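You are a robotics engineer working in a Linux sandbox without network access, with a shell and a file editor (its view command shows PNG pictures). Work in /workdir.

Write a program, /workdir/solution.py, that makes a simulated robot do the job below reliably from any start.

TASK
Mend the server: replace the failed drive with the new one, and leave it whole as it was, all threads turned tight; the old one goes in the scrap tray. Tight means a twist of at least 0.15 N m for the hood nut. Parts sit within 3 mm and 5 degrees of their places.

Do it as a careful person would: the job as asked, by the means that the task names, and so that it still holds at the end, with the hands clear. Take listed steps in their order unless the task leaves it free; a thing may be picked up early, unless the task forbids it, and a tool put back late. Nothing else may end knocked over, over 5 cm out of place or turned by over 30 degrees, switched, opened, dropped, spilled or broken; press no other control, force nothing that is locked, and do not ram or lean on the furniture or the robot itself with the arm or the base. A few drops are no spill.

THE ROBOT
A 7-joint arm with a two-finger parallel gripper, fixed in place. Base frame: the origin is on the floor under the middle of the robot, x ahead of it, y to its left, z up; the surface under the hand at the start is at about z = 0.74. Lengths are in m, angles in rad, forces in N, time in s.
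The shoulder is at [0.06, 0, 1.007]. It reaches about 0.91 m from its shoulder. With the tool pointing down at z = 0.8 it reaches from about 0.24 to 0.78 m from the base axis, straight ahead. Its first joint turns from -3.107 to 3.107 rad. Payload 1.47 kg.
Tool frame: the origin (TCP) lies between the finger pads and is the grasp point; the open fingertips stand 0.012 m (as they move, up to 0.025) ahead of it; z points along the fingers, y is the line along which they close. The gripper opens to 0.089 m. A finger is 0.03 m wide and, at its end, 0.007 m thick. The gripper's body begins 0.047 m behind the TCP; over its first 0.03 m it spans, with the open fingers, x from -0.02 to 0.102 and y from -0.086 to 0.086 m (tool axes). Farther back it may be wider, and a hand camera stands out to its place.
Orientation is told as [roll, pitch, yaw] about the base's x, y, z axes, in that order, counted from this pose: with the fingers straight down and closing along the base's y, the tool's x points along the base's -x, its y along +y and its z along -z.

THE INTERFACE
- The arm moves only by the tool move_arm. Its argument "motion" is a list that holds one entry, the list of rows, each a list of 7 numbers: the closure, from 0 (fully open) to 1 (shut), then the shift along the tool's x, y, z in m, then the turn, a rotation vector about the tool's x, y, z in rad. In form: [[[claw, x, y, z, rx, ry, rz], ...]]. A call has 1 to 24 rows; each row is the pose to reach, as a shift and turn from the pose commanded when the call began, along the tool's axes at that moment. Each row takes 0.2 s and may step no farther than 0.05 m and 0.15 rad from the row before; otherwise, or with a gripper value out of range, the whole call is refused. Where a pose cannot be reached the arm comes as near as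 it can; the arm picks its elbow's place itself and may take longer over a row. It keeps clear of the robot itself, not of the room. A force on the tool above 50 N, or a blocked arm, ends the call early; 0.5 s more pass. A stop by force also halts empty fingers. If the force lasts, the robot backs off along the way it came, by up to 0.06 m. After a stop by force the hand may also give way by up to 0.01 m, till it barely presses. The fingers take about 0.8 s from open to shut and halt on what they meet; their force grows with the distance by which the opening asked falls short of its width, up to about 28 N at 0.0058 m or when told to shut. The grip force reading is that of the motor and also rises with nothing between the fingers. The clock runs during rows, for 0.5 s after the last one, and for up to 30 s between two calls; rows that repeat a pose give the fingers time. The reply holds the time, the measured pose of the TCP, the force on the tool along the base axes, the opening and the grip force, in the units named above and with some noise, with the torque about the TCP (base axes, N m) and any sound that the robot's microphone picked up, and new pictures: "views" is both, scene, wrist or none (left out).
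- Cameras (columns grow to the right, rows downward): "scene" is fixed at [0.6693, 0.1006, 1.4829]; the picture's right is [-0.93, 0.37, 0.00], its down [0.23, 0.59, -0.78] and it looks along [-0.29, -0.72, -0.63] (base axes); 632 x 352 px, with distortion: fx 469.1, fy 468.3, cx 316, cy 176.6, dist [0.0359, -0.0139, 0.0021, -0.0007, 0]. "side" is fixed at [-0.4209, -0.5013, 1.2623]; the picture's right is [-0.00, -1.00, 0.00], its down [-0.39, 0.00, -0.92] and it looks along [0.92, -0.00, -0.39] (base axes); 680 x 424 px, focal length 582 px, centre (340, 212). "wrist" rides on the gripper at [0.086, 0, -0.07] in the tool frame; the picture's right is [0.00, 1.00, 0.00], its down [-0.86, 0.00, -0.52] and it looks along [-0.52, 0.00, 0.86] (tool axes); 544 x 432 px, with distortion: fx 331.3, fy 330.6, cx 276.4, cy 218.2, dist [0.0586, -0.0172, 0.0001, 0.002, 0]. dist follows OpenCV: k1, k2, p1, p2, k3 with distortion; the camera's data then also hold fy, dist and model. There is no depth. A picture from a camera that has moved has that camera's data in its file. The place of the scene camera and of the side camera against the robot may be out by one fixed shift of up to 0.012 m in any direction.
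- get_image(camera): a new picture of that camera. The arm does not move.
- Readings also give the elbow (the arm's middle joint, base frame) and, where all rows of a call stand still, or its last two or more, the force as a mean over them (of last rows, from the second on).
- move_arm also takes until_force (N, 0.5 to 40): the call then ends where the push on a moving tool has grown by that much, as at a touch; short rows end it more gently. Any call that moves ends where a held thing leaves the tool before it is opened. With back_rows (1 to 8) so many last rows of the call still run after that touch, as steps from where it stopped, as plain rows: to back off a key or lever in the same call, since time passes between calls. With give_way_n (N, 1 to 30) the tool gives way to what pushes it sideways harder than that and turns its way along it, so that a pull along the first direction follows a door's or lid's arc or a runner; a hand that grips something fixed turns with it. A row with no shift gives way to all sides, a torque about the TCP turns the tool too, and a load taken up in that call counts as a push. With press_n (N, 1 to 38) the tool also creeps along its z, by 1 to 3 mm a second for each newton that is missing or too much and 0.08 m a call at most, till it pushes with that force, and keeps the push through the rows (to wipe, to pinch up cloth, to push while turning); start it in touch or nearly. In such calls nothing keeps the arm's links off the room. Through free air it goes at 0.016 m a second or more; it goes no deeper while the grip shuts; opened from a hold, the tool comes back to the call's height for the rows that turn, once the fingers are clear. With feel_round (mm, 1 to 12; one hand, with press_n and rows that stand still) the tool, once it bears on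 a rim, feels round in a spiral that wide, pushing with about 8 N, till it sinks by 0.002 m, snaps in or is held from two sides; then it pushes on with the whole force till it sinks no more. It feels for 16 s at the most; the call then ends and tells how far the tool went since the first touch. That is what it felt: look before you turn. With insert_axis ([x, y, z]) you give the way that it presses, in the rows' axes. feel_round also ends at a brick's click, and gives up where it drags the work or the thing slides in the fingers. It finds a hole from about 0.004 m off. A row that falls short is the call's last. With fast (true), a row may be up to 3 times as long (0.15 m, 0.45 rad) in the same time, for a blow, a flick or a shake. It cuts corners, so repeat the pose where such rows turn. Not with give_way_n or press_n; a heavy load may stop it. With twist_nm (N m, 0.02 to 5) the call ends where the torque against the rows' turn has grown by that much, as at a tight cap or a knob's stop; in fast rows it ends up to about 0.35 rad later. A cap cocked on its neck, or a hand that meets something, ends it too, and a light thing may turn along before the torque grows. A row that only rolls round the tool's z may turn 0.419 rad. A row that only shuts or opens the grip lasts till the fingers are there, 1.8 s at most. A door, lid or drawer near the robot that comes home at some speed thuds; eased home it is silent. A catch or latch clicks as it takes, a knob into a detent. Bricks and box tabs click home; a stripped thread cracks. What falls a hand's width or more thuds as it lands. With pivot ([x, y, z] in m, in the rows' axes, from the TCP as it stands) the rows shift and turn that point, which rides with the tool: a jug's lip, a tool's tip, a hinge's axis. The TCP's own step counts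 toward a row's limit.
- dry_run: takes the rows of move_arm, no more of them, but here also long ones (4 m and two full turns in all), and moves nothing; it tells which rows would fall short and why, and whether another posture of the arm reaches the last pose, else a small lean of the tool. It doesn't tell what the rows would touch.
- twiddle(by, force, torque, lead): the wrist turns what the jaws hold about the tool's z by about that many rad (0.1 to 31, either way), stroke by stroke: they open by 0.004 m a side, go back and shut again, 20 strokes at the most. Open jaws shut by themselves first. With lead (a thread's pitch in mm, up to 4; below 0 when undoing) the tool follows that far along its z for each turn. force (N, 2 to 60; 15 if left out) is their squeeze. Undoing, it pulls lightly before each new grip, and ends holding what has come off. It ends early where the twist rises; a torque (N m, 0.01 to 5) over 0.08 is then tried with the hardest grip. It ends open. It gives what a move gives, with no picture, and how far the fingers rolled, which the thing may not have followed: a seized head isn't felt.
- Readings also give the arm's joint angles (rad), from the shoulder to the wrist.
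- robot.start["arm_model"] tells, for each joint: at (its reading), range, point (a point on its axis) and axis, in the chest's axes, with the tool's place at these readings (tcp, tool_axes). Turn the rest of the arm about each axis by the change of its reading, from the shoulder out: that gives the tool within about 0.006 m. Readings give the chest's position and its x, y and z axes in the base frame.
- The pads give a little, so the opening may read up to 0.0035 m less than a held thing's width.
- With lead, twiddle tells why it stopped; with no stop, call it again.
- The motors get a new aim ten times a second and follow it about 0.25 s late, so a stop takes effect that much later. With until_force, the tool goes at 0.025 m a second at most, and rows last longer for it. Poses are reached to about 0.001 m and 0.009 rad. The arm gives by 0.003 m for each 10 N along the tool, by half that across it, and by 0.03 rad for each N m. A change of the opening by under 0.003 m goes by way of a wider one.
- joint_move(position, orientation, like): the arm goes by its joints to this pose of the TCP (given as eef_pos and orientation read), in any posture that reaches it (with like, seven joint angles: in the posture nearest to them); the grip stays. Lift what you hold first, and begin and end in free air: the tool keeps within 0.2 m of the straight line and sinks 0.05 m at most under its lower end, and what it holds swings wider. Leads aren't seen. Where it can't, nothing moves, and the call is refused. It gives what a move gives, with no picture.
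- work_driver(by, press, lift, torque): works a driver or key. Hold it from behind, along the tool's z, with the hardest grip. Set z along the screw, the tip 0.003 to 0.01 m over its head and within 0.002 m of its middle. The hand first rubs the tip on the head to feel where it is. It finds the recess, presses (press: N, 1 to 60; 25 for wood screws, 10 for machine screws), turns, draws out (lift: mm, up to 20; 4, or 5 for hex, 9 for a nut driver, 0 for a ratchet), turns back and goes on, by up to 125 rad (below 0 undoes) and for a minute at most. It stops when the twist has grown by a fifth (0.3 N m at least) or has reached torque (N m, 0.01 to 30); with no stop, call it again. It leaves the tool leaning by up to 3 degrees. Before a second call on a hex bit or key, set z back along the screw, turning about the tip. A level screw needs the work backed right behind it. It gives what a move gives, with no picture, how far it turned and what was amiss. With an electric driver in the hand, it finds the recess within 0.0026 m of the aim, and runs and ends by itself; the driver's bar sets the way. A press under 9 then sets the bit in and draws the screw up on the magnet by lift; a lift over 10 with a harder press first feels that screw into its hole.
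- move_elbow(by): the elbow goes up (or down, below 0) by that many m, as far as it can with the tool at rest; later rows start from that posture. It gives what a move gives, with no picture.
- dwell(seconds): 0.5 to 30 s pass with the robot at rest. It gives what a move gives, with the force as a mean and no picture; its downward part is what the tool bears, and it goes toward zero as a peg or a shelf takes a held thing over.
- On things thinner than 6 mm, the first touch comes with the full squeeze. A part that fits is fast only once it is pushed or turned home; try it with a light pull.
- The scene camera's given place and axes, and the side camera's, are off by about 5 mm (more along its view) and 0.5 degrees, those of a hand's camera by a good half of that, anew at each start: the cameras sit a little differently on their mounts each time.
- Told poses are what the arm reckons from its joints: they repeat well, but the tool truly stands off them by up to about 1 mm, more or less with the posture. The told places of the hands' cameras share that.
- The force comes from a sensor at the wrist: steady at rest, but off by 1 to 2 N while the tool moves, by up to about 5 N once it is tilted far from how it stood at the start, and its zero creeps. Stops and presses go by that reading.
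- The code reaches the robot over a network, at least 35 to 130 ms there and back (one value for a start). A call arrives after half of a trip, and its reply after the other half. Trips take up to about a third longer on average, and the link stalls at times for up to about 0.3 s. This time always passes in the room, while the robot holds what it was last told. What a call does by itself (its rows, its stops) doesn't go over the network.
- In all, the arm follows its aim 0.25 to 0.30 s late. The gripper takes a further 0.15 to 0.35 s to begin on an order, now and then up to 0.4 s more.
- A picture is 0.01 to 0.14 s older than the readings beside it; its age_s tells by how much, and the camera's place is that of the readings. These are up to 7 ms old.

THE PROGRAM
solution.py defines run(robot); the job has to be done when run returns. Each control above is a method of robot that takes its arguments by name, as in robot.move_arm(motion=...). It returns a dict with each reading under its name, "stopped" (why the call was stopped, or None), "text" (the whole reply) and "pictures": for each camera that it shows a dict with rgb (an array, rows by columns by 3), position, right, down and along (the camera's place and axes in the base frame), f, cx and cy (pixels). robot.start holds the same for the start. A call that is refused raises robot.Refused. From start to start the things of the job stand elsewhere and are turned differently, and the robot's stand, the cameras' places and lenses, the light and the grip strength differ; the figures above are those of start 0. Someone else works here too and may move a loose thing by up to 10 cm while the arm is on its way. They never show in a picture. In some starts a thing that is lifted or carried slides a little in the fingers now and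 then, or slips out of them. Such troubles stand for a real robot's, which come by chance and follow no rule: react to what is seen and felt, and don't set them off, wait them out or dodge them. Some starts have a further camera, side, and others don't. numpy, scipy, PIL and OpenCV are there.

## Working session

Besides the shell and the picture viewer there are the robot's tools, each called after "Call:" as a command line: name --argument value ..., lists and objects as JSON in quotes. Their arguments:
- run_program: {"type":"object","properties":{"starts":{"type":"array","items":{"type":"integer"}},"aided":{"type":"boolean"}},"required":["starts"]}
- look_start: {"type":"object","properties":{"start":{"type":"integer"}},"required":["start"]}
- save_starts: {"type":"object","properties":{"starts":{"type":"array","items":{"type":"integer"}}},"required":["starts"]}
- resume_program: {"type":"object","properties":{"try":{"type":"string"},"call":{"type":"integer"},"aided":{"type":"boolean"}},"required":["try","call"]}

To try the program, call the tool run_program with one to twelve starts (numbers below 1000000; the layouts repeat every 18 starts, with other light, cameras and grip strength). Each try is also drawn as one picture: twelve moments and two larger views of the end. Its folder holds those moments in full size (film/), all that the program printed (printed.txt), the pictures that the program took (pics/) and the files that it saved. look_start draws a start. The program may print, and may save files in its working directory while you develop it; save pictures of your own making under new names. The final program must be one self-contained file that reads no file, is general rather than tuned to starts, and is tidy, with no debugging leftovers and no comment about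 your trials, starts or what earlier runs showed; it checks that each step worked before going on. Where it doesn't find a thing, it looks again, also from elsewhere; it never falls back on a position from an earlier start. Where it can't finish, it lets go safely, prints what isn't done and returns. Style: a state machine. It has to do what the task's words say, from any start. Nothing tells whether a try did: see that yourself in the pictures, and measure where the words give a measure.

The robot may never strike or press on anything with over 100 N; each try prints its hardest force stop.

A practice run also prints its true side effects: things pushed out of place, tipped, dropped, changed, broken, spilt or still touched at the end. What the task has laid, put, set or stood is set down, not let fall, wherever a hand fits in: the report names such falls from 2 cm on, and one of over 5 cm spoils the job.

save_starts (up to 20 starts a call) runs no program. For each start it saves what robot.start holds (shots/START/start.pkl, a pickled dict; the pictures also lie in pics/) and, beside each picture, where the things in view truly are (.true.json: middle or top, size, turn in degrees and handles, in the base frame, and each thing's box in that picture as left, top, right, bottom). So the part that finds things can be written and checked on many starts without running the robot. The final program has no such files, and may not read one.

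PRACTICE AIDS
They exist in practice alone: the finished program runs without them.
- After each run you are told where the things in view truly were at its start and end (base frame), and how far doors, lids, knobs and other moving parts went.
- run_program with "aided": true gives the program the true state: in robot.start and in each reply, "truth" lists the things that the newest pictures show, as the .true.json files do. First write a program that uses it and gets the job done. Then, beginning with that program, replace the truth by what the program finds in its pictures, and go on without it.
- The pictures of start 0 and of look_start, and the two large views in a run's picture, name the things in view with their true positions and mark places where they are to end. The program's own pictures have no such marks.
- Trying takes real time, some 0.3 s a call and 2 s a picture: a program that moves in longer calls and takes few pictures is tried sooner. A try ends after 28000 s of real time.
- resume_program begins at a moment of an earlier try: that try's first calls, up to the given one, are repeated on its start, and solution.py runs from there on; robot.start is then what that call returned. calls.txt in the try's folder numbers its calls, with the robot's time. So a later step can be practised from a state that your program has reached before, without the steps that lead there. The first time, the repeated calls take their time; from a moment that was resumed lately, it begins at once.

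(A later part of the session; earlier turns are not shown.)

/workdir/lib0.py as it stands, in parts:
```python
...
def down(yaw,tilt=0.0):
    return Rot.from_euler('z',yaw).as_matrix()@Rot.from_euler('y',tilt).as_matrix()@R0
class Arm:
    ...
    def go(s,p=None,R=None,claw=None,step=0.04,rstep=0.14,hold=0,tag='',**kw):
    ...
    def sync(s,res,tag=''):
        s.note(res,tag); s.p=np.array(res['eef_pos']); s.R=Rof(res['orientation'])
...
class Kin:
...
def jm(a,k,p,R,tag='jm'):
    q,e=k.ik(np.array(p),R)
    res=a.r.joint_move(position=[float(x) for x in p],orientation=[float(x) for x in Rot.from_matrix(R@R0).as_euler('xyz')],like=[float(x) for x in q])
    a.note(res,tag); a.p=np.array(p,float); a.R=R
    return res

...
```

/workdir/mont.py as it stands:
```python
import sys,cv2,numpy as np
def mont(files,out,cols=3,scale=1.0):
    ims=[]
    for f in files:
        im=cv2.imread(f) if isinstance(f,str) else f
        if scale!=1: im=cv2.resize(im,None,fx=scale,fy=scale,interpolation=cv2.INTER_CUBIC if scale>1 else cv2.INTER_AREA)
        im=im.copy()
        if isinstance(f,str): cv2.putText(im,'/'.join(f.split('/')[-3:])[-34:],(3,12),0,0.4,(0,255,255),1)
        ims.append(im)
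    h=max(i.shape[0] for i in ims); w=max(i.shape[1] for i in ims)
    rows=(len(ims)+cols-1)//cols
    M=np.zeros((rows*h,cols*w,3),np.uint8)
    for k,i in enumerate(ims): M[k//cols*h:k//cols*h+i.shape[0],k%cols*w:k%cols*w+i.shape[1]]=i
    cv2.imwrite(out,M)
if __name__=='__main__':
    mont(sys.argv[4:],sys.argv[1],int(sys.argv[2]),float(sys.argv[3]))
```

Call:
resume_program --try "007_start4" --call 90 --aided true

```text
start 4: the program ran to its end; ended at 532 s after 69 calls; force stops 0; side effects: none; picture: runs/008_start4/film.png
truly, at the start (base frame, m): server hood middle [0.406, -0.406, 0.879], turned -135.0 degrees; drive middle [0.314, -0.554, 0.81], turned -135.0 degrees; hood nut middle [0.363, -0.448, 0.899], turned -135.0 degrees; scrap tray top [0.151, -0.561, 0.752], turned -45.0 degrees; server middle [0.406, -0.406, 0.825], turned -135.0 degrees; brown work board middle [0.392, -0.392, 0.761], turned -135.0 degrees
truly, at the end (base frame, m): server hood middle [0.406, -0.406, 0.879], turned -135.0 degrees; drive middle [0.448, -0.363, 0.822], turned -135.0 degrees; drive middle [0.428, -0.384, 0.822], turned -135.0 degrees; drive middle [0.407, -0.404, 0.822], turned -135.0 degrees; drive middle [0.387, -0.425, 0.822], turned -135.0 degrees; hood nut middle [0.363, -0.448, 0.899], turned -176.0 degrees; failed drive middle [0.152, -0.562, 0.76], turned 148.0 degrees; scrap tray top [0.151, -0.561, 0.752], turned -45.0 degrees; server middle [0.406, -0.406, 0.825], turned -135.0 degrees; brown work board middle [0.392, -0.392, 0.761], turned -135.0 degrees; scrap tray middle [0.151, -0.561, 0.762], turned -45.0 degrees; leaflet middle [0.543, -0.684, 0.873], turned -129.0 degrees
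351, 0.36, -0.709, 1.819, 0.264, 1.063, 2.592]
elbow: [0.1801, -0.0799, 1.2671]
chest position: [0.0001, 0.0, 1.007]
chest axes: [[1.0, 0.0, 0.0], [0.0, 1.0, 0.0], [0.0, 0.0, 1.0]]
fingers rolled: 18.675
strokes: 7
   T hood nut [0.363, -0.448, 0.902] -140.0 0 [0.893, 0.911]
tw 495.9 [0.363, -0.4483, 0.9159] [0.009, 0.012, -1.133] F [-0.11, 0.23, -0.1] M [-0.03, -0.02, -0.02] w 0.0376 0.0 fingers rolled: 16.232; strokes: 6
t: 495.9
eef_pos: [0.363, -0.4483, 0.9159]
orientation: [0.009, 0.012, -1.133]
force: [-0.1, 0.1, -0.1]
mean force: [-0.11, 0.23, -0.1]
moment: [-0.03, -0.02, -0.02]
opening: 0.0376
gripper_force: 0.0
joint angles: [-0.209, 0.429, -0.892, 1.806, 0.384, 1.1, 3.035]
elbow: [0.2, -0.0719, 1.2599]
chest position: [0.0001, 0.0, 1.007]
chest axes: [[1.0, 0.0, 0.0], [0.0, 1.0, 0.0], [0.0, 0.0, 1.0]]
fingers rolled: 16.232
strokes: 6
   T hood nut [0.363, -0.448, 0.899] 10.0 0 [0.89, 0.908]
tw 530.4 [0.3632, -0.4486, 0.9162] [-0.002, -0.011, 1.902] F [-0.07, 0.11, -0.04] M [-0.01, -0.02, -0.01] w 0.0376 0.0 fingers rolled: 3.176; strokes: 4; stopped: the twist at the wrist rose to the torque asked for
t: 530.4
eef_pos: [0.3632, -0.4486, 0.9162]
orientation: [-0.002, -0.011, 1.902]
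force: [-0.1, 0.0, 0.0]
mean force: [-0.07, 0.11, -0.04]
moment: [-0.01, -0.02, -0.01]
opening: 0.0376
gripper_force: 0.0
joint angles: [-0.583, 0.318, -0.442, 1.817, 0.159, 1.051, 0.154]
elbow: [0.162, -0.094, 1.2709]
chest position: [0.0001, 0.0, 1.007]
chest axes: [[1.0, 0.0, 0.0], [0.0, 1.0, 0.0], [0.0, 0.0, 1.0]]
fingers rolled: 3.176
strokes: 4
stopped: the twist at the wrist rose to the torque asked for
   T hood nut [0.363, -0.448, 0.899] -176.0 0 [0.89, 0.908]
 532.1 [0.3633, -0.4489, 0.9658] [-0.002, -0.011, 1.902] F [-0.2, 0.3, -0.2] M [-0.05, -0.02, -0.02] w 0.0445 0.0 
   T server hood [0.406, -0.406, 0.879] -135.0 0 [0.848, 0.91]
   T drive [0.448, -0.363, 0.822] -135.0 0 [0.76, 0.884]
   T drive [0.428, -0.384, 0.822] -135.0 0 [0.76, 0.884]
   T drive [0.407, -0.404, 0.822] -135.0 0 [0.76, 0.884]
   T drive [0.387, -0.425, 0.822] -135.0 0 [0.76, 0.884]
   T hood nut [0.363, -0.448, 0.899] -176.0 0 [0.89, 0.908]
   T failed drive [0.152, -0.562, 0.76] 148.0 90 [0.752, 0.769]
   T scrap tray None -45.0 None None
   T server [0.406, -0.406, 0.825] -135.0 0 [0.748, 0.903]
   T brown work board [0.392, -0.392, 0.761] -135.0 0 [0.74, 0.782]
   T scrap tray [0.151, -0.561, 0.762] -45.0 0 [0.748, 0.776]
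   T leaflet [0.543, -0.684, 0.873] -129.0 0 [0.74, 1.005]
```

```bash
cd /workdir; cat runs/008_start4/printed.txt | cut -c1-260 | grep -v '^chest\|^elbow\|^joint'; python3 -c "
import cv2,pickle
from mont import mont
mont([cv2.imread(f'runs/008_start4/{i}.png') for i in ['v0','v1','v3','v4','v5','v7','v9','w0','w2','w5','w6','e']],'tmp/m.png',4,0.9)"
```

```text
 295.4 [0.3622, -0.363, 0.9801] [0.0, 0.004, 2.356] F [-0.1, 0.2, -0.1] M [-0.04, -0.02, -0.01] w 0.0555 0.1 
 297.1 [0.308, -0.5494, 0.9822] [-0.002, 0.345, 2.358] F [-0.1, 0.0, 0.2] M [-0.04, -0.01, -0.02] w 0.0262 0.1 
 298.2 [0.3085, -0.5488, 0.9079] [0.002, 0.349, 2.36] F [0.0, 0.1, 0.3] M [-0.03, 0.0, -0.01] w 0.0262 0.0 
 300.1 [0.3079, -0.5478, 0.8819] [0.0, 0.348, 2.36] F [-0.2, 0.3, 0.3] M [-0.06, -0.03, -0.01] w 0.0262 0.1 
grip 301.9 [0.3079, -0.5478, 0.8817] [0.0, 0.348, 2.36] F [-0.33, 0.17, 0.42] M [-0.02, -0.01, -0.02] w 0.0099 27.7 
lift 304.8 [0.3079, -0.5486, 0.922] [0.0, 0.348, 2.36] F [-0.24, 0.23, -1.86] M [0.01, 0.0, 0.0] w 0.0099 28.5 
out 306.6 [0.3083, -0.5488, 1.0521] [0.002, 0.348, 2.36] F [-0.23, 0.0, -1.64] M [0.01, 0.05, 0.0] w 0.0099 27.7 
   T drive [0.448, -0.363, 0.822] -135.0 0 [0.76, 0.884]
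   T drive [0.428, -0.384, 0.822] -135.0 0 [0.76, 0.884]
   T drive [0.314, -0.555, 0.98] -135.0 0 [0.918, 1.042]
   T drive [0.387, -0.425, 0.822] -135.0 0 [0.76, 0.884]
   T failed drive [0.152, -0.562, 0.76] 152.0 90 [0.752, 0.769]
 308.3 [0.4007, -0.3991, 1.0521] [-0.005, 0.344, 2.356] F [0.1, -0.2, -1.7] M [0.05, 0.04, 0.0] w 0.0099 27.9 
 309.4 [0.4014, -0.3981, 1.0053] [-0.005, 0.344, 2.358] F [-0.2, 0.2, -1.7] M [-0.01, 0.01, -0.01] w 0.0099 27.8 
enter 311.9 [0.4014, -0.3987, 0.9742] [-0.004, 0.342, 2.358] F [-0.3, 0.0, -1.8] M [-0.02, 0.02, -0.02] w 0.0099 28.0 
down 315.6 [0.4013, -0.3984, 0.9005] [-0.005, 0.344, 2.358] F [-0.3, -0.1, -1.6] M [-0.01, 0.0, 0.0] w 0.0099 28.2 
push4 316.8 [0.4013, -0.3983, 0.8988] [-0.005, 0.344, 2.358] F [-0.26, -0.06, -1.72] M [-0.02, 0.0, 0.0] w 0.0099 28.1 
push3 318.1 [0.4013, -0.3988, 0.8977] [-0.005, 0.344, 2.358] F [-0.33, -0.07, -1.8] M [-0.02, -0.01, 0.0] w 0.0099 27.9 
push2 319.3 [0.4015, -0.3988, 0.8968] [-0.005, 0.344, 2.358] F [-0.29, -0.09, -1.81] M [-0.01, -0.03, 0.02] w 0.0099 28.0 
push1 320.5 [0.4012, -0.3982, 0.8958] [-0.004, 0.344, 2.358] F [-0.4, -0.52, -1.67] M [-0.05, -0.02, 0.0] w 0.0099 28.2 
push0 321.7 [0.4014, -0.3985, 0.8951] [-0.004, 0.344, 2.358] F [-0.45, -0.18, -1.61] M [-0.04, -0.04, 0.01] w 0.0099 28.3 
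push-1 322.9 [0.4015, -0.3986, 0.8949] [-0.005, 0.344, 2.358] F [-0.58, 0.09, -0.42] M [-0.05, -0.03, 0.0] w 0.0099 28.4 
push-2 324.2 [0.4015, -0.3986, 0.8948] [-0.005, 0.344, 2.358] F [-0.61, 0.33, 1.95] M [-0.06, -0.06, 0.0] w 0.0099 27.9 
push-3 325.4 [0.401, -0.3984, 0.8939] [-0.004, 0.346, 2.358] F [-0.72, 0.59, 3.26] M [-0.07, 0.01, 0.0] w 0.0099 27.7 heard: snap
push-4 326.6 [0.401, -0.3984, 0.8939] [-0.004, 0.346, 2.358] F [-0.87, 0.96, 4.6] M [-0.04, 0.03, 0.0] w 0.0099 28.0 
   T drive [0.448, -0.363, 0.822] -135.0 0 [0.76, 0.884]
   T drive [0.428, -0.384, 0.822] -135.0 0 [0.76, 0.884]
   T drive [0.407, -0.404, 0.822] -135.0 0 [0.76, 0.884]
   T drive [0.387, -0.425, 0.822] -135.0 0 [0.76, 0.884]
   T failed drive [0.152, -0.562, 0.76] 150.0 90 [0.752, 0.769]
back 327.9 [0.401, -0.3984, 0.8939] [-0.004, 0.346, 2.358] F [1.0, -1.26, -2.48] M [-0.13, -0.05, 0.01] w 0.0099 27.8 
open 329.5 [0.401, -0.3983, 0.8947] [-0.004, 0.346, 2.358] F [-0.13, 0.04, -0.5] M [-0.03, -0.02, -0.02] w 0.0175 0.0 
 331.8 [0.4011, -0.3986, 0.9754] [-0.004, 0.346, 2.358] F [-0.1, 0.1, 0.2] M [-0.02, -0.01, 0.0] w 0.0175 0.1 
   T drive [0.448, -0.363, 0.822] -135.0 0 [0.76, 0.884]
   T drive [0.428, -0.384, 0.822] -135.0 0 [0.76, 0.884]
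   T drive [0.407, -0.404, 0.822] -135.0 0 [0.76, 0.884]
   T drive [0.387, -0.425, 0.822] -135.0 0 [0.76, 0.884]
   T failed drive [0.152, -0.562, 0.76] 152.0 90 [0.752, 0.769]
 334.9 [0.5751, -0.2363, 0.9778] [0.005, 0.0, 0.78] F [-0.1, 0.4, 0.0] M [-0.06, 0.0, -0.01] w 0.0357 0.1 
 336.4 [0.5758, -0.2364, 0.838] [0.005, -0.002, 0.785] F [-0.1, 0.1, 0.1] M [-0.02, -0.04, -0.01] w 0.0357 0.1 
 338.1 [0.576, -0.2359, 0.8181] [0.005, -0.002, 0.785] F [-0.1, 0.1, 0.1] M [-0.02, -0.03, 0.01] w 0.0357 0.1 
grip hood 340.1 [0.576, -0.2359, 0.8181] [0.003, -0.002, 0.785] F [-0.1, -0.12, 0.27] M [0.11, -0.19, 0.04] w 0.0141 27.5 
 341.7 [0.5756, -0.2365, 0.9969] [0.007, 0.0, 0.785] F [0.1, -0.1, -2.4] M [0.01, 0.01, -0.01] w 0.0141 27.9 
   T server hood [0.572, -0.24, 0.958] -135.0 0 [0.927, 0.99]
   T hood nut [0.426, -0.201, 0.757] -150.0 0 [0.748, 0.766]
 343.6 [0.4085, -0.403, 0.9972] [0.005, -0.002, 0.785] F [-0.2, -0.2, -2.3] M [0.01, -0.04, -0.01] w 0.0141 27.7 
 344.4 [0.4093, -0.403, 0.9784] [0.003, -0.002, 0.785] F [-0.1, 0.2, -2.0] M [-0.05, -0.03, -0.01] w 0.0141 28.1 
   T server hood [0.406, -0.406, 0.939] -135.0 0 [0.908, 0.97]
   T hood nut [0.426, -0.201, 0.757] -150.0 0 [0.748, 0.766]
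hood30 346.3 [0.4089, -0.4033, 0.9475] [0.005, -0.002, 0.785] F [-0.3, 0.1, -2.1] M [-0.02, -0.06, -0.02] w 0.0141 28.1 
hood20 347.6 [0.4089, -0.403, 0.9375] [0.005, -0.002, 0.785] F [-0.4, 0.0, -2.2] M [0.0, -0.06, -0.01] w 0.0141 28.1 
hood 350.2 [0.4092, -0.4027, 0.9182] [0.005, -0.004, 0.785] F [0.0, 0.4, -1.3] M [0.08, -0.07, 0.04] w 0.0141 28.0 stopped in row 9: the force on the tool changed by as much as was asked; the commanded pose now lies on the row's line, as far along as the tool 
   T server hood [0.406, -0.406, 0.879] -135.0 0 [0.848, 0.91]
   T hood nut [0.426, -0.201, 0.757] -150.0 0 [0.748, 0.766]
 351.9 [0.4092, -0.4027, 0.9182] [0.005, -0.004, 0.785] F [-0.19, 0.23, -0.41] M [-0.03, -0.04, -0.01] w 0.0357 0.1 
 353.0 [0.4081, -0.4029, 0.9761] [0.005, -0.004, 0.785] F [-0.3, 0.1, 0.1] M [-0.02, -0.05, -0.01] w 0.0357 0.0 
   T server hood [0.406, -0.406, 0.879] -135.0 0 [0.848, 0.91]
   T hood nut [0.426, -0.201, 0.757] -150.0 0 [0.748, 0.766]
 356.1 [0.4251, -0.2009, 0.9732] [0.004, 0.005, 2.361] F [0.1, 0.8, 0.4] M [-0.13, 0.01, 0.0] w 0.0445 0.1 
 357.7 [0.4248, -0.2012, 0.803] [0.002, 0.002, 2.358] F [-0.1, 0.2, -0.2] M [-0.03, -0.01, 0.0] w 0.0445 0.1 
 359.8 [0.4258, -0.2017, 0.7736] [0.002, 0.005, 2.36] F [-0.2, 0.1, 0.2] M [-0.02, -0.04, -0.01] w 0.0445 0.0 
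grip nut 361.4 [0.4256, -0.2016, 0.7734] [0.002, 0.003, 2.36] F [-0.07, 0.02, 0.23] M [0.0, -0.01, 0.0] w 0.0247 28.8 
 363.1 [0.4255, -0.2001, 0.9737] [0.002, 0.005, 2.36] F [0.0, 0.3, -0.1] M [-0.06, -0.01, -0.01] w 0.0247 28.3 
 365.2 [0.3629, -0.4485, 0.9692] [0.002, 0.003, 2.358] F [-0.3, 0.2, -0.4] M [-0.03, -0.05, -0.02] w 0.0247 27.8 
 366.2 [0.3628, -0.4488, 0.9401] [0.002, 0.003, 2.358] F [-0.3, -0.2, -0.2] M [0.02, -0.06, -0.01] w 0.0247 27.6 
nut on 369.1 [0.3631, -0.448, 0.9214] [0.0, 0.003, 2.36] F [-0.1, 0.2, 0.6] M [0.04, -0.08, 0.0] w 0.0243 28.0 stopped in row 11: the force on the tool changed by as much as was asked; the commanded pose now lies on the row's line, as far along as the tool got
   T hood nut [0.363, -0.448, 0.905] -150.0 0 [0.896, 0.914]
tw 435.2 [0.3636, -0.4487, 0.9185] [0.0, 0.002, -0.606] F [-0.19, 0.19, 0.11] M [-0.04, -0.03, -0.02] w 0.0376 0.1 fingers rolled: 18.675; strokes: 7
t: 435.2
eef_pos: [0.3636, -0.4487, 0.9185]
orientation: [0.0, 0.002, -0.606]
force: [-0.2, 0.2, 0.3]
mean force: [-0.19, 0.19, 0.11]
moment: [-0.04, -0.03, -0.02]
opening: 0.0376
gripper_force: 0.1
fingers rolled: 18.675
strokes: 7
   T hood nut [0.363, -0.448, 0.902] -140.0 0 [0.893, 0.911]
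tw 495.9 [0.363, -0.4483, 0.9159] [0.009, 0.012, -1.133] F [-0.11, 0.23, -0.1] M [-0.03, -0.02, -0.02] w 0.0376 0.0 fingers rolled: 16.232; strokes: 6
t: 495.9
eef_pos: [0.363, -0.4483, 0.9159]
orientation: [0.009, 0.012, -1.133]
force: [-0.1, 0.1, -0.1]
mean force: [-0.11, 0.23, -0.1]
moment: [-0.03, -0.02, -0.02]
opening: 0.0376
gripper_force: 0.0
fingers rolled: 16.232
strokes: 6
   T hood nut [0.363, -0.448, 0.899] 10.0 0 [0.89, 0.908]
tw 530.4 [0.3632, -0.4486, 0.9162] [-0.002, -0.011, 1.902] F [-0.07, 0.11, -0.04] M [-0.01, -0.02, -0.01] w 0.0376 0.0 fingers rolled: 3.176; strokes: 4; stopped: the twist at the wrist rose to the torque asked for
t: 530.4
eef_pos: [0.3632, -0.4486, 0.9162]
orientation: [-0.002, -0.011, 1.902]
force: [-0.1, 0.0, 0.0]
mean force: [-0.07, 0.11, -0.04]
moment: [-0.01, -0.02, -0.01]
opening: 0.0376
gripper_force: 0.0
fingers rolled: 3.176
strokes: 4
stopped: the twist at the wrist rose to the torque asked for
   T hood nut [0.363, -0.448, 0.899] -176.0 0 [0.89, 0.908]
 532.1 [0.3633, -0.4489, 0.9658] [-0.002, -0.011, 1.902] F [-0.2, 0.3, -0.2] M [-0.05, -0.02, -0.02] w 0.0445 0.0 
   T server hood [0.406, -0.406, 0.879] -135.0 0 [0.848, 0.91]
   T drive [0.448, -0.363, 0.822] -135.0 0 [0.76, 0.884]
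   T drive [0.428, -0.384, 0.822] -135.0 0 [0.76, 0.884]
   T drive [0.407, -0.404, 0.822] -135.0 0 [0.76, 0.884]
   T drive [0.387, -0.425, 0.822] -135.0 0 [0.76, 0.884]
   T hood nut [0.363, -0.448, 0.899] -176.0 0 [0.89, 0.908]
   T failed drive [0.152, -0.562, 0.76] 148.0 90 [0.752, 0.769]
   T scrap tray None -45.0 None None
   T server [0.406, -0.406, 0.825] -135.0 0 [0.748, 0.903]
   T brown work board [0.392, -0.392, 0.761] -135.0 0 [0.74, 0.782]
   T scrap tray [0.151, -0.561, 0.762] -45.0 0 [0.748, 0.776]
   T leaflet [0.543, -0.684, 0.873] -129.0 0 [0.74, 1.005]
```

View /workdir/tmp/m.png

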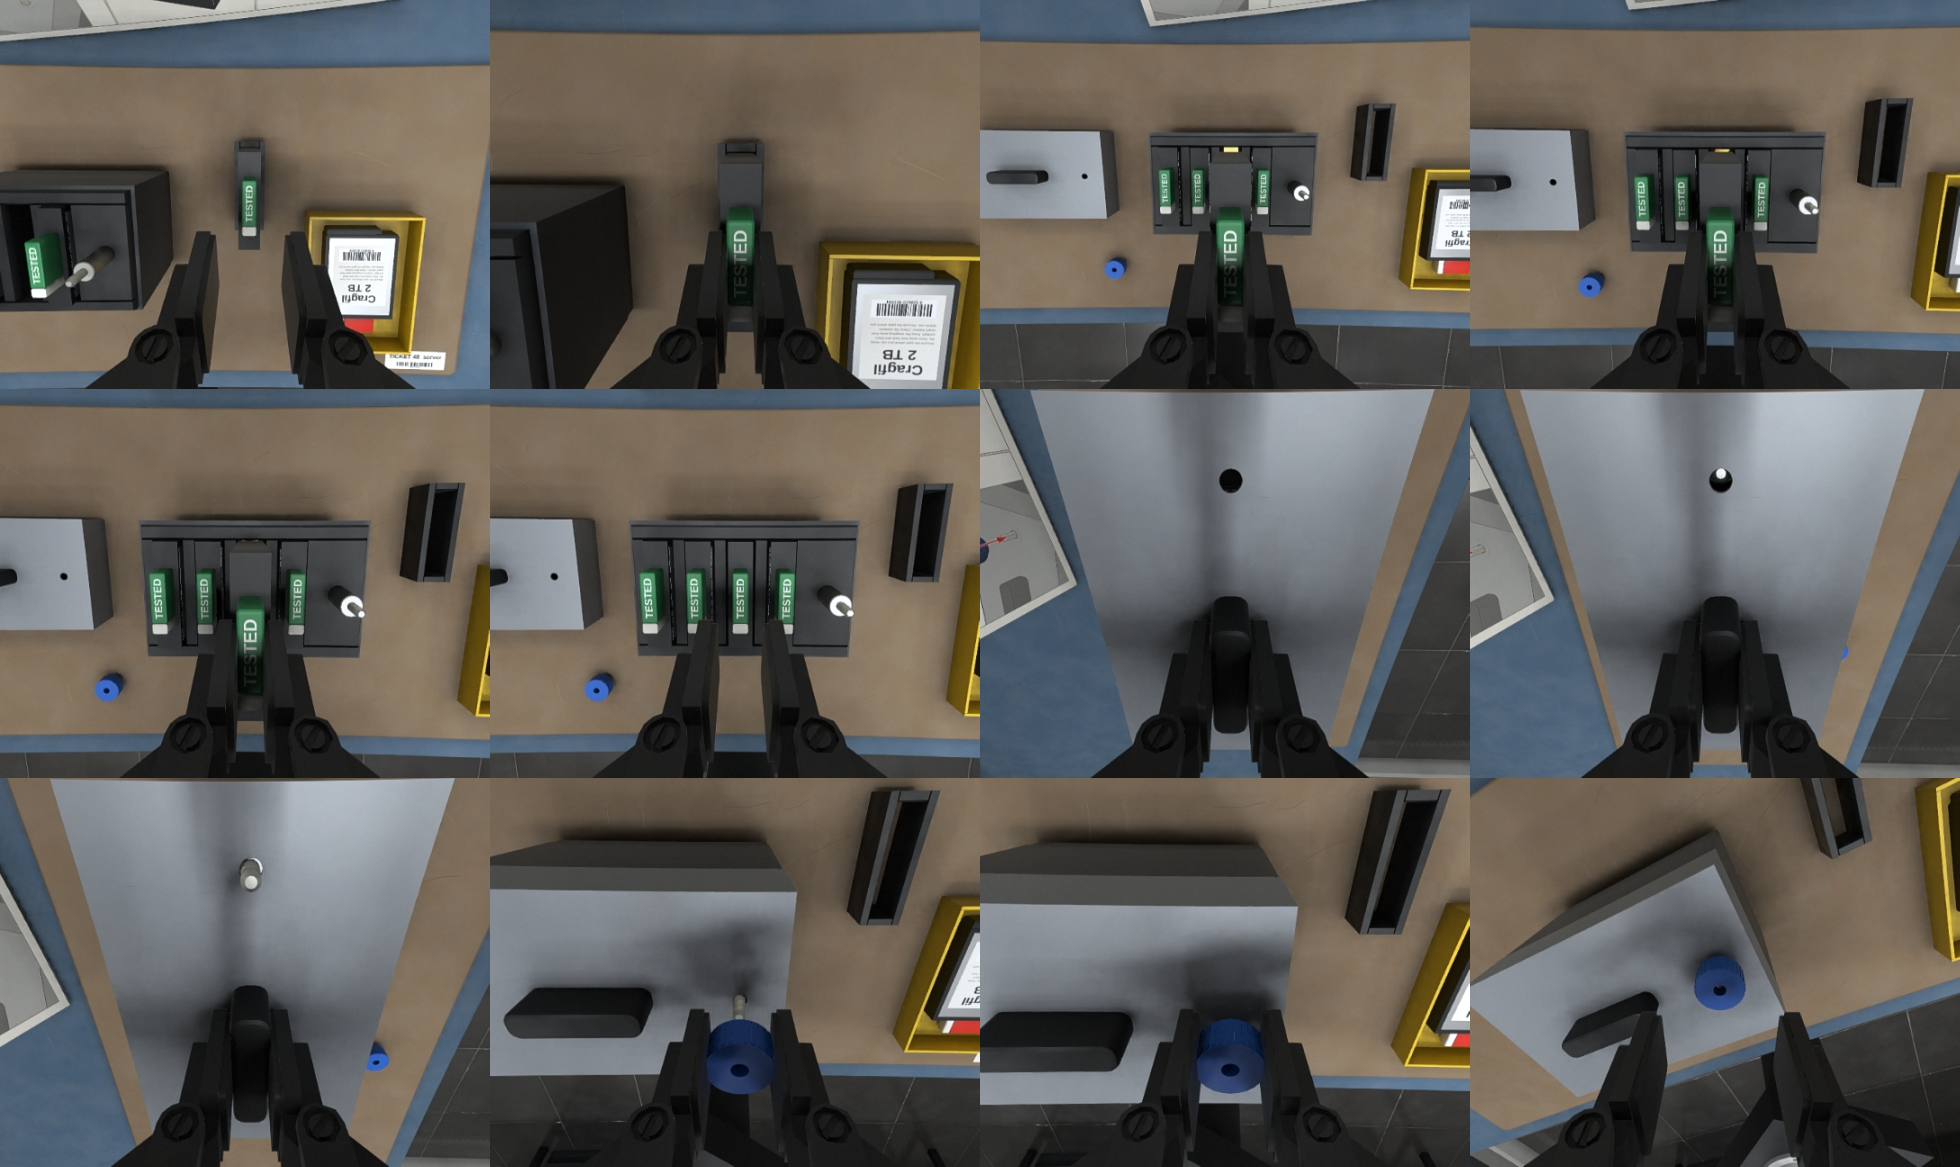

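```bash
cd /workdir; cat lib0.py > solution.py; cat >> solution.py <<'EOF'
Z=np.array([0,0,1.])
def frame(t):
    y=math.radians(t['yaw']); c=np.array(t.get('centre') or t['top'],float); c[2]=0
    X=np.array([math.cos(y),math.sin(y),0]); Y=np.cross(Z,X)
    return (lambda x,yy,z:c+x*X+yy*Y+z*Z),X,Y,y
def run(robot):
    a=Arm(robot); k=Kin(robot.start); T={}; D=[]
    def upd(res,name=''):
        ds=[t for t in res['truth'] if t['name']=='drive']
        if ds: T['drives']=ds
        for t in res['truth']:
            n=t['name']
            if n=='drive' or (n=='scrap tray' and 'top' not in t): continue
            o=T.get(n); T[n]=t
            if o and (np.abs(np.array(o.get('centre') or o['top'])-(t.get('centre') or t['top'])).max()>0.0015 or o.get('tilt')!=t.get('tilt')): print('   CH',name,n,t.get('centre') or t['top'],t['yaw'],t.get('tilt'))
    def pic(n): upd(a.pic(n),n)
    def look(P,dist,yaw,lean):
        R=down(yaw,lean); d=R@np.array([-0.375,0,0.927])
        return P-d*dist-R@np.array([0.086,0,-0.07]),R
    def held(w,what):
        if a.last['opening']<w-0.004:
            print('LOST',what); robot.dwell(seconds=1); pic('lost_w'); upd(a.pic('lost_s','scene'),'lost'); print(T); raise StopIteration
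    upd(robot.start)
    try:
        S,X,Y,y=frame(T['server hood']); y0=y-math.pi/2+2*math.pi
        jm(a,k,*look(S(0.0,0,0.89),0.32,y0,0.45)); pic('h0')
        S,X,Y,y=frame(T['server hood']); y0=y-math.pi/2+2*math.pi
        a.go(S(0,0,1.0),down(y0+math.pi/2)); pic('h1')
        a.go(S(0,0,1.0),down(y0-math.pi/2)); pic('h2')
        a.go(S(0,0,1.0),down(y0)); pic('h3')
        S,X,Y,y=frame(T['server hood']); y0=y-math.pi/2+2*math.pi
        a.go(S(0.06,0,0.96),down(y0),claw=0.55); pic('n0')
        a.go(S(0.06,0,0.917),step=0.01,until_force=4); pic('n1')
        for i in range(5):
            r=robot.twiddle(by=-31,lead=-1.0,force=20); a.sync(r,'tw')
            if r['stopped']: break
        a.claw=1
        a.go(a.p+Z*0.04,step=0.01,tag='lift nut'); held(0.025,'nut')
        a.go(S(0.06,0,0.97),down(y0)); pic('n2'); held(0.025,'nut')
        a.go(S(-0.15,-0.13,0.97)); held(0.025,'nut')
        a.go(S(-0.15,-0.13,0.79)); held(0.025,'nut')
        a.go(S(-0.15,-0.13,0.77),step=0.003,until_force=3,tag='set nut'); pic('n3')
        a.go(claw=0.5,hold=2)
        a.go(S(-0.15,-0.13,0.97))
        a.go(S(0,0,0.98),down(y0-math.pi/2)); pic('g0')
        S,X,Y,y=frame(T['server hood']); y0=y-math.pi/2+2*math.pi
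        a.go(S(-0.004,0,0.94),down(y0-math.pi/2)); a.go(S(-0.004,0,0.917),step=0.01,until_force=4)
        a.go(claw=1,hold=2,tag='grip hood'); pic('g1')
        a.go(S(-0.004,0,0.99),step=0.01,hold=3,tag='lift hood'); pic('g2'); held(0.014,'hood')
        a.go(S(-0.23,-0.02,0.99)); held(0.014,'hood')
        a.go(S(-0.23,-0.02,0.83)); held(0.014,'hood')
        a.go(S(-0.23,-0.02,0.81),step=0.003,until_force=4,tag='set hood'); pic('g3')
        a.go(claw=0.5,hold=2)
        a.go(S(-0.23,-0.02,1.0))
        a.go(*look(S(0,0,0.884),0.2,y0,0.3),claw=0); pic('o0')
        a.go(*look(S(0.29,-0.03,0.76),0.36,y0,0.45)); pic('t0')
        S,X,Y,y=frame(T['server']); y0=y-math.pi/2+2*math.pi
        F,_,_,_=frame(T['failed drive']); xb=float((F(0,0,0)-S(0,0,0))@X); print('bay',xb)
        al=math.radians(30); R=down(y0+math.pi/2,-al)
        p=F(-0.009,0,0.866)-0.015*R[:,0]-0.0239*R[:,2]
        a.go(p+Z*0.1,down(y0+math.pi/2),claw=0.38); pic('o1')
        a.go(p+Z*0.06,R); pic('o2')
        a.go(p+Z*0.025); a.go(p,step=0.005,until_force=4)
        a.go(claw=1,hold=2,tag='grip old')
        a.go(p+Z*0.01,step=0.002); held(0.04,'old')
        a.go(p+Z*0.125,step=0.01,hold=2,tag='out'); pic('o3'); held(0.04,'old')
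        rel=R.T@(F(0,0,0.76)-p)
        a.go(S(xb,-0.12,1.05)); held(0.04,'old')
        Tr,TX,TY,ty=frame(T['scrap tray'])
        if TX@Y<0: TX=-TX
        R1=down(math.atan2(TX[1],TX[0])+math.pi,math.radians(48))
        f=Tr(0,0,0.757)+TX*0.066
        a.go(f+Z*0.2-R1@rel,R1); pic('t1'); held(0.04,'old')
        Tr,TX,TY,ty=frame(T['scrap tray'])
        if TX@Y<0: TX=-TX
        R1=down(math.atan2(TX[1],TX[0])+math.pi,math.radians(48))
        f=Tr(0,0,0.757)+TX*0.066
        a.go(f+Z*0.04-R1@rel,R1); pic('t2')
        a.go(f-Z*0.008-R1@rel,step=0.005,until_force=2,tag='touch'); pic('t3')
        a.go(claw=0.38,hold=3,tag='open')
        a.go(a.p-a.R[:,2]*0.05+Z*0.05); pic('t4')
        a.go(a.p+Z*0.12)
        nd=[d for d in T['drives'] if d['centre'][2]<0.815] or [t for t in robot.start['truth'] if t['name']=='drive']
        N,NX,NY,ny=frame(nd[0])
        be=math.radians(20); R=down(ny-math.pi/2,be)
        p=N(0,0,0.854+0.015*math.sin(be))-0.0249*R[:,2]
        a.go(p+Z*0.09,R,claw=0.7); pic('d0')
        a.go(p+Z*0.03); pic('d1')
        a.go(p,step=0.005,until_force=4)
        a.go(claw=1,hold=2,tag='grip new'); pic('d2')
        a.go(p+Z*0.045,step=0.005,tag='lift'); held(0.01,'new')
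        a.go(p+Z*0.15-NY*0.04,hold=2,tag='out'); pic('d3'); held(0.01,'new')
        rel=R.T@(N(0,0,0.748)-p)
        S,X,Y,y=frame(T['server']); y0=y-math.pi/2+2*math.pi; R=down(y0,be)
        q=S(xb,0,0.76)-R@rel
        a.go(q+Z*0.14,R); pic('d4'); held(0.01,'new')
        a.go(q+Z*0.11); pic('d5')
        r=a.go(q+Z*0.08,step=0.004,until_force=4,tag='enter')
        r=a.go(q+Z*0.006,step=0.005,until_force=5,tag='down')
        a.go(q-Z*0.008,step=0.001,until_force=12,tag='push'); pic('d6')
        a.go(claw=0.8,hold=2,tag='open')
        a.go(q+Z*0.08,step=0.01); pic('d7')
        Rh=down(y0-math.pi/2)
        a.go(S(-0.23,-0.02,0.98),Rh,claw=0.6); pic('k0')
        H,HX,HY,hy=frame(T['server hood']); h=H(-0.004,0,0.817); Rh=down(hy+math.pi)
        a.go(h+Z*0.08,Rh); pic('k1'); a.go(h+Z*0.02); a.go(h,step=0.005,until_force=4)
        a.go(claw=1,hold=2,tag='grip hood')
        a.go(h+Z*0.17); pic('k2'); held(0.014,'hood')
        S,X,Y,y=frame(T['server']); y0=y-math.pi/2+2*math.pi; Rh=down(y0-math.pi/2)
        g=S(-0.004,0,0.917)
        a.go(g+Z*0.07,Rh); pic('k3'); held(0.014,'hood')
        a.go(g+Z*0.03,step=0.005,until_force=4,tag='hood30'); pic('k4')
        a.go(g-Z*0.005,step=0.004,until_force=5,tag='hood'); pic('k5')
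        a.go(claw=0.6,hold=2)
        a.go(g+Z*0.06); pic('k6')
        a.go(S(-0.15,-0.13,0.97),down(y0),claw=0.5); pic('m0')
        n=np.array(T['hood nut']['centre']); n[2]=0.7746
        a.go(n+Z*0.05); pic('m1'); a.go(n,step=0.005,until_force=4)
        a.go(claw=1,hold=2,tag='grip nut'); pic('m2')
        a.go(n+Z*0.2); held(0.025,'nut')
        S,X,Y,y=frame(T['server']); y0=y-math.pi/2+2*math.pi
        a.go(S(0.06,0,0.97)); pic('m3'); held(0.025,'nut'); a.go(S(0.06,0,0.94)); pic('m4')
        a.go(S(0.06,0,0.915),step=0.002,until_force=3,tag='nut on'); pic('m5')
        for i in range(5):
            r=robot.twiddle(by=31,lead=1.0,force=20,torque=0.25); a.sync(r,'tw')
            if r['stopped']: break
        a.go(a.p+Z*0.05,claw=0.5); pic('e')
    except StopIteration: pass
EOF
```

```text
(no output)
```

Call:
run_program --starts '[0,1,2,3,5,6,7,8,9,10,11,12]' --aided true

```text
start 0: the program ran to its end; ended at 296 s after 78 calls; force stops 0; side effects: none; picture: runs/009_start0/film.png
truly, at the start (base frame, m): server hood middle [0.406, -0.477, 0.879], turned -135.0 degrees; drive middle [0.314, -0.625, 0.81], turned -135.0 degrees; hood nut middle [0.363, -0.519, 0.899], turned -135.0 degrees; scrap tray top [0.257, -0.699, 0.752], turned 144.0 degrees; server middle [0.406, -0.477, 0.825], turned -135.0 degrees; brown work board middle [0.392, -0.462, 0.761], turned -135.0 degrees
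truly, at the end (base frame, m): server hood middle [0.553, -0.303, 0.779], turned -135.0 degrees; drive middle [0.448, -0.434, 0.822], turned -135.0 degrees; drive middle [0.428, -0.455, 0.822], turned -135.0 degrees; drive middle [0.458, -0.553, 0.756], turned -100.0 degrees; drive middle [0.387, -0.496, 0.822], turned -135.0 degrees; hood nut middle [0.42, -0.279, 0.757], turned -134.0 degrees; failed drive middle [0.259, -0.701, 0.76], turned 152.0 degrees; scrap tray top [0.257, -0.699, 0.752], turned 144.0 degrees; server middle [0.406, -0.477, 0.825], turned -135.0 degrees; brown work board middle [0.392, -0.462, 0.761], turned -135.0 degrees; leaflet middle [0.692, -0.631, 0.873], turned -142.0 degrees; scrap tray middle [0.257, -0.699, 0.762], turned 144.0 degrees
 0.9725] [0.004, 0.354, 2.36] F [0.4, -0.3, -1.2] M [-0.03, 0.02, 0.01] w 0.0262 0.0 
 283.8 [0.3077, -0.6192, 0.9124] [0.002, 0.351, 2.36] F [0.1, 0.3, -0.5] M [-0.07, 0.01, 0.0] w 0.0262 0.1 
 285.9 [0.3073, -0.6193, 0.8828] [0.002, 0.351, 2.36] F [0.1, -0.4, -0.8] M [0.01, -0.01, 0.03] w 0.0262 0.0 
grip new 287.7 [0.3075, -0.6192, 0.8829] [0.0, 0.351, 2.36] F [0.12, -0.03, -0.74] M [-0.05, -0.03, 0.01] w 0.0101 28.1 
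lift 290.6 [0.3077, -0.6193, 0.9282] [0.002, 0.351, 2.36] F [0.4, -0.3, -3.0] M [0.01, 0.04, 0.01] w 0.0101 27.8 
out 292.3 [0.279, -0.5907, 1.033] [0.002, 0.351, 2.36] F [-0.07, 0.69, -2.75] M [-0.08, 0.01, -0.01] w 0.0101 27.7 
 294.4 [0.4009, -0.4691, 1.0354] [0.005, 0.352, 2.36] F [-0.3, -0.5, -1.0] M [0.02, -0.07, 0.04] w 0.0 23.1 heard: pop; stopped in row 5: the held thing left the tool; the commanded pose is now the measured one
LOST new
{'drives': [{'name': 'drive', 'centre': [0.448, -0.434, 0.822], 'size': [0.017, 0.076, 0.124], 'yaw': -135.0, 'tilt': 0, 'foot_top_z': [0.76, 0.884]}, {'name': 'drive', 'centre': [0.428, -0.455, 0.822], 'size': [0.017, 0.076, 0.124], 'yaw': -135.0, 'tilt': 0, 'foot_top_z': [0.76, 0.884]}, {'name': 'drive', 'centre': [0.458, -0.553, 0.756], 'size': [0.017, 0.076, 0.124], 'yaw': -100.0, 'tilt': 90, 'foot_top_z': [0.748, 0.765]}, {'name': 'drive', 'centre': [0.387, -0.496, 0.822], 'size': [0.017, 0.076, 0.124], 'yaw': -135.0, 'tilt': 0, 'foot_top_z': [0.76, 0.884]}], 'server hood': {'name': 'server hood', 'centre': [0.553, -0.303, 0.779], 'size': [0.164, 0.104, 0.062], 'yaw': -135.0, 'tilt': 0, 'foot_top_z': [0.748, 0.81]}, 'hood nut': {'name': 'hood nut', 'centre': [0.42, -0.279, 0.757], 'size': [0.025, 0.025, 0.018], 'yaw': -134.0, 'tilt': 0, 'foot_top_z': [0.748, 0.766]}, 'scrap tray': {'name': 'scrap tray', 'top': [0.257, -0.699, 0.752], 'size': [0.148, 0.108], 'yaw': 144.0}, 'server': {'name': 'server', 'centre': [0.406, -0.477, 0.825], 'size': [0.164, 0.104, 0.155], 'yaw': -135.0, 'tilt': 0, 'foot_top_z': [0.748, 0.903]}, 'brown work board': {'name': 'brown work board', 'centre': [0.392, -0.462, 0.761], 'size': [0.84, 0.356, 0.042], 'yaw': -135.0, 'tilt': 0, 'foot_top_z': [0.74, 0.782]}, 'leaflet': {'name': 'leaflet', 'centre':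 [0.692, -0.631, 0.873], 'size': [0.42, 0.193, 0.265], 'yaw': -142.0, 'tilt': 0, 'foot_top_z': [0.74, 1.005]}, 'failed drive': {'name': 'failed drive', 'centre': [0.259, -0.701, 0.76], 'size': [0.017, 0.076, 0.124], 'yaw': 152.0, 'tilt': 90, 'foot_top_z': [0.752, 0.769]}}

start 1: the program ran to its end; ended at 522 s after 121 calls; force stops 0; side effects: none; picture: runs/009_start1/film.png
truly, at the start (base frame, m): server hood middle [0.441, -0.512, 0.879], turned -135.0 degrees; drive middle [0.349, -0.661, 0.81], turned -135.0 degrees; hood nut middle [0.399, -0.554, 0.899], turned -135.0 degrees; scrap tray top [0.187, -0.668, 0.752], turned -45.0 degrees
truly, at the end (base frame, m): server hood middle [0.441, -0.512, 0.879], turned -135.0 degrees; drive middle [0.442, -0.511, 0.822], turned -135.0 degrees; hood nut middle [0.398, -0.554, 0.899], turned -162.0 degrees; failed drive middle [0.19, -0.672, 0.76], turned 136.0 degrees; scrap tray top [0.187, -0.668, 0.752], turned -45.0 degrees; server middle [0.441, -0.512, 0.825], turned -135.0 degrees; brown work board middle [0.427, -0.498, 0.761], turned -135.0 degrees; scrap tray middle [0.187, -0.668, 0.762], turned -45.0 degrees; leaflet middle [0.635, -0.783, 0.873], turned -141.0 degrees
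  CH k4 server hood [0.441, -0.511, 0.91] -135.0 0
hood 338.1 [0.4443, -0.5088, 0.9154] [0.003, 0.003, 0.787] F [0.0, -0.3, -1.7] M [0.07, -0.04, 0.01] w 0.0139 28.0 stopped in row 9: the force on the tool changed by as much as was asked; the commanded pose now lies on the row's line, as far along as the tool got
   CH k5 server hood [0.441, -0.512, 0.879] -135.0 0
 340.3 [0.4443, -0.5089, 0.9154] [0.003, 0.003, 0.787] F [-0.04, -0.39, -0.38] M [0.07, 0.02, -0.01] w 0.0355 0.1 
 341.4 [0.4425, -0.5087, 0.9771] [0.003, 0.003, 0.787] F [0.2, -0.1, -0.5] M [0.02, 0.04, -0.01] w 0.0355 0.0 
 344.6 [0.4548, -0.3129, 0.9693] [0.002, 0.004, 2.353] F [-0.2, -0.3, -0.1] M [0.06, -0.01, 0.0] w 0.0444 0.0 
 346.3 [0.4544, -0.3134, 0.8239] [0.002, 0.004, 2.355] F [0.0, -0.3, -0.1] M [0.04, 0.01, -0.01] w 0.0444 0.1 
 349.3 [0.4548, -0.3135, 0.7741] [0.002, 0.004, 2.355] F [0.0, -0.5, 0.1] M [0.08, 0.01, 0.0] w 0.0444 0.0 
grip nut 351.2 [0.4545, -0.3138, 0.7737] [0.002, 0.004, 2.355] F [0.07, -0.4, 0.07] M [0.06, 0.04, 0.0] w 0.0252 28.1 
   CH m2 hood nut [0.454, -0.314, 0.757] -136.0 1
 353.8 [0.4555, -0.3138, 0.9738] [0.002, 0.004, 2.355] F [0.1, -0.4, 0.2] M [0.05, 0.01, -0.01] w 0.0252 28.2 
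 356.0 [0.3984, -0.5538, 0.9688] [0.002, 0.004, 2.355] F [-0.1, -0.4, -0.1] M [0.05, 0.0, 0.0] w 0.0252 27.7 
   CH m3 hood nut [0.399, -0.554, 0.953] -136.0 1
 357.1 [0.3985, -0.5537, 0.9398] [0.002, 0.005, 2.355] F [-0.1, -0.4, 0.4] M [0.05, -0.01, 0.0] w 0.0252 28.2 
   CH m4 hood nut [0.398, -0.553, 0.922] -136.0 1
nut on 360.0 [0.3987, -0.5544, 0.9216] [0.0, 0.004, 2.355] F [0.7, -0.7, 0.9] M [0.09, 0.0, 0.0] w 0.0252 28.0 stopped in row 11: the force on the tool changed by as much as was asked; the commanded pose now lies on the row's line, as far along as the tool got
   CH m5 hood nut [0.398, -0.554, 0.905] -136.0 0
tw 424.0 [0.3982, -0.5541, 0.9181] [0.002, 0.012, -0.969] F [0.0, -0.21, 0.01] M [0.06, 0.02, -0.01] w 0.0379 0.1 fingers rolled: 19.024; strokes: 7
tw 485.9 [0.3976, -0.5543, 0.916] [0.011, 0.005, -0.979] F [0.71, -0.87, 0.0] M [0.07, 0.05, -0.01] w 0.0379 0.1 fingers rolled: 15.708; strokes: 6
tw 520.4 [0.3985, -0.5545, 0.9154] [0.0, -0.007, 1.625] F [0.13, -0.49, 0.15] M [0.05, 0.04, -0.02] w 0.0376 0.0 fingers rolled: 3.176; strokes: 4; stopped: the twist at the wrist rose to the torque asked for
 521.6 [0.3986, -0.5539, 0.9654] [0.0, -0.007, 1.625] F [0.1, -0.3, 0.2] M [0.04, 0.02, -0.01] w 0.0444 0.1 
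   CH e hood nut [0.398, -0.554, 0.899] -162.0 0

start 2: the program ran to its end; ended at 494 s after 121 calls; force stops 0; side effects: none; picture: runs/009_start2/film.png
truly, at the start (base frame, m): server hood middle [0.3, -0.441, 0.879], turned -135.0 degrees; drive middle [0.208, -0.59, 0.81], turned -135.0 degrees; hood nut middle [0.257, -0.484, 0.899], turned -135.0 degrees; scrap tray top [0.045, -0.597, 0.752], turned -45.0 degrees; server middle [0.3, -0.441, 0.825], turned -135.0 degrees; brown work board middle [0.286, -0.427, 0.761], turned -135.0 degrees; leaflet middle [0.572, -0.561, 0.873], turned -136.0 degrees
truly, at the end (base frame, m): server hood middle [0.3, -0.441, 0.879], turned -135.0 degrees; drive middle [0.301, -0.44, 0.822], turned -135.0 degrees; hood nut middle [0.257, -0.484, 0.899], turned -155.0 degrees; failed drive middle [0.047, -0.599, 0.76], turned 142.0 degrees; scrap tray top [0.045, -0.597, 0.752], turned -45.0 degrees; server middle [0.3, -0.441, 0.825], turned -135.0 degrees; brown work board middle [0.286, -0.427, 0.761], turned -135.0 degrees; scrap tray middle [0.045, -0.597, 0.762], turned -45.0 degrees; leaflet middle [0.572, -0.561, 0.873], turned -136.0 degrees
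-0.441, 0.908] -135.0 0
hood 321.2 [0.3028, -0.4385, 0.917] [0.004, 0.002, 0.783] F [0.2, -0.2, -2.4] M [0.02, -0.02, -0.01] w 0.014 28.0 stopped in row 9: the force on the tool changed by as much as was asked; the commanded pose now lies on the row's line, as far along as the tool got
   CH k5 server hood [0.299, -0.441, 0.879] -135.0 0
 322.9 [0.3015, -0.4376, 0.9174] [0.004, 0.002, 0.783] F [0.11, -0.1, -0.21] M [0.04, 0.0, -0.01] w 0.0356 0.1 
 324.0 [0.3027, -0.4375, 0.9772] [0.002, 0.002, 0.785] F [0.6, 0.2, -0.2] M [-0.02, 0.06, -0.01] w 0.0356 0.1 
 327.1 [0.3125, -0.2419, 0.9705] [-0.003, 0.007, 2.361] F [0.2, -0.3, -0.1] M [0.04, 0.03, -0.01] w 0.0444 0.1 
 328.5 [0.3114, -0.2415, 0.8251] [-0.003, -0.002, 2.358] F [0.1, -0.2, 0.0] M [0.04, 0.01, 0.0] w 0.0444 0.2 
 331.4 [0.3122, -0.2411, 0.7752] [-0.004, 0.002, 2.36] F [0.0, -0.4, 0.4] M [0.05, 0.0, -0.01] w 0.0444 0.0 
grip nut 333.1 [0.3122, -0.2411, 0.7751] [-0.004, 0.002, 2.36] F [-0.05, -0.36, 0.27] M [0.06, -0.01, -0.01] w 0.0252 28.1 
   CH m2 hood nut [0.313, -0.242, 0.757] -135.0 1
 334.8 [0.3112, -0.2415, 0.975] [-0.004, 0.002, 2.358] F [-0.1, -0.5, -0.3] M [0.07, -0.03, -0.01] w 0.0252 28.4 
 336.8 [0.2568, -0.4831, 0.9699] [-0.003, 0.002, 2.362] F [-0.1, -0.3, -0.1] M [0.03, -0.01, -0.02] w 0.0252 27.4 
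   CH m3 hood nut [0.258, -0.484, 0.952] -135.0 1
 337.7 [0.2565, -0.4833, 0.9397] [-0.003, 0.002, 2.36] F [-0.2, -0.6, 0.2] M [0.09, -0.03, -0.01] w 0.0252 28.4 
   CH m4 hood nut [0.257, -0.484, 0.922] -135.0 1
nut on 340.5 [0.2565, -0.4827, 0.9229] [-0.002, 0.0, 2.36] F [-0.5, 0.0, 0.9] M [0.03, 0.0, -0.03] w 0.0252 27.4 stopped in row 11: the force on the tool changed by as much as was asked; the commanded pose now lies on the row's line, as far along as the tool got
   CH m5 hood nut [0.257, -0.484, 0.905] -135.0 0
tw 405.7 [0.2576, -0.484, 0.9196] [0.0, -0.016, -1.488] F [-0.22, -0.57, 0.2] M [0.09, -0.05, -0.02] w 0.038 0.1 fingers rolled: 19.548; strokes: 7
tw 467.6 [0.2574, -0.4835, 0.9181] [-0.003, -0.005, -1.33] F [-0.06, -0.29, -0.39] M [0.06, -0.03, -0.01] w 0.038 0.1 fingers rolled: 15.533; strokes: 6
tw 493.2 [0.2582, -0.4837, 0.9169] [-0.005, 0.005, -0.302] F [0.01, -0.24, 0.29] M [0.04, -0.05, -0.01] w 0.0376 0.0 fingers rolled: 2.304; strokes: 3; stopped: the twist at the wrist rose to the torque asked for
 494.2 [0.2584, -0.4837, 0.9675] [-0.005, 0.005, -0.302] F [-0.1, -0.2, 0.4] M [0.02, -0.02, -0.02] w 0.0444 0.0 
   CH e hood nut [0.257, -0.484, 0.899] -155.0 0

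start 3: the program ran to its end; ended at 507 s after 121 calls; force stops 0; side effects: none; picture: runs/009_start3/film.png
truly, at the start (base frame, m): server hood middle [0.441, -0.512, 0.879], turned -135.0 degrees; drive middle [0.349, -0.66, 0.81], turned -135.0 degrees; hood nut middle [0.399, -0.554, 0.899], turned -135.0 degrees; scrap tray top [0.187, -0.668, 0.752], turned -45.0 degrees; server middle [0.441, -0.512, 0.825], turned -135.0 degrees; brown work board middle [0.427, -0.498, 0.761], turned -135.0 degrees
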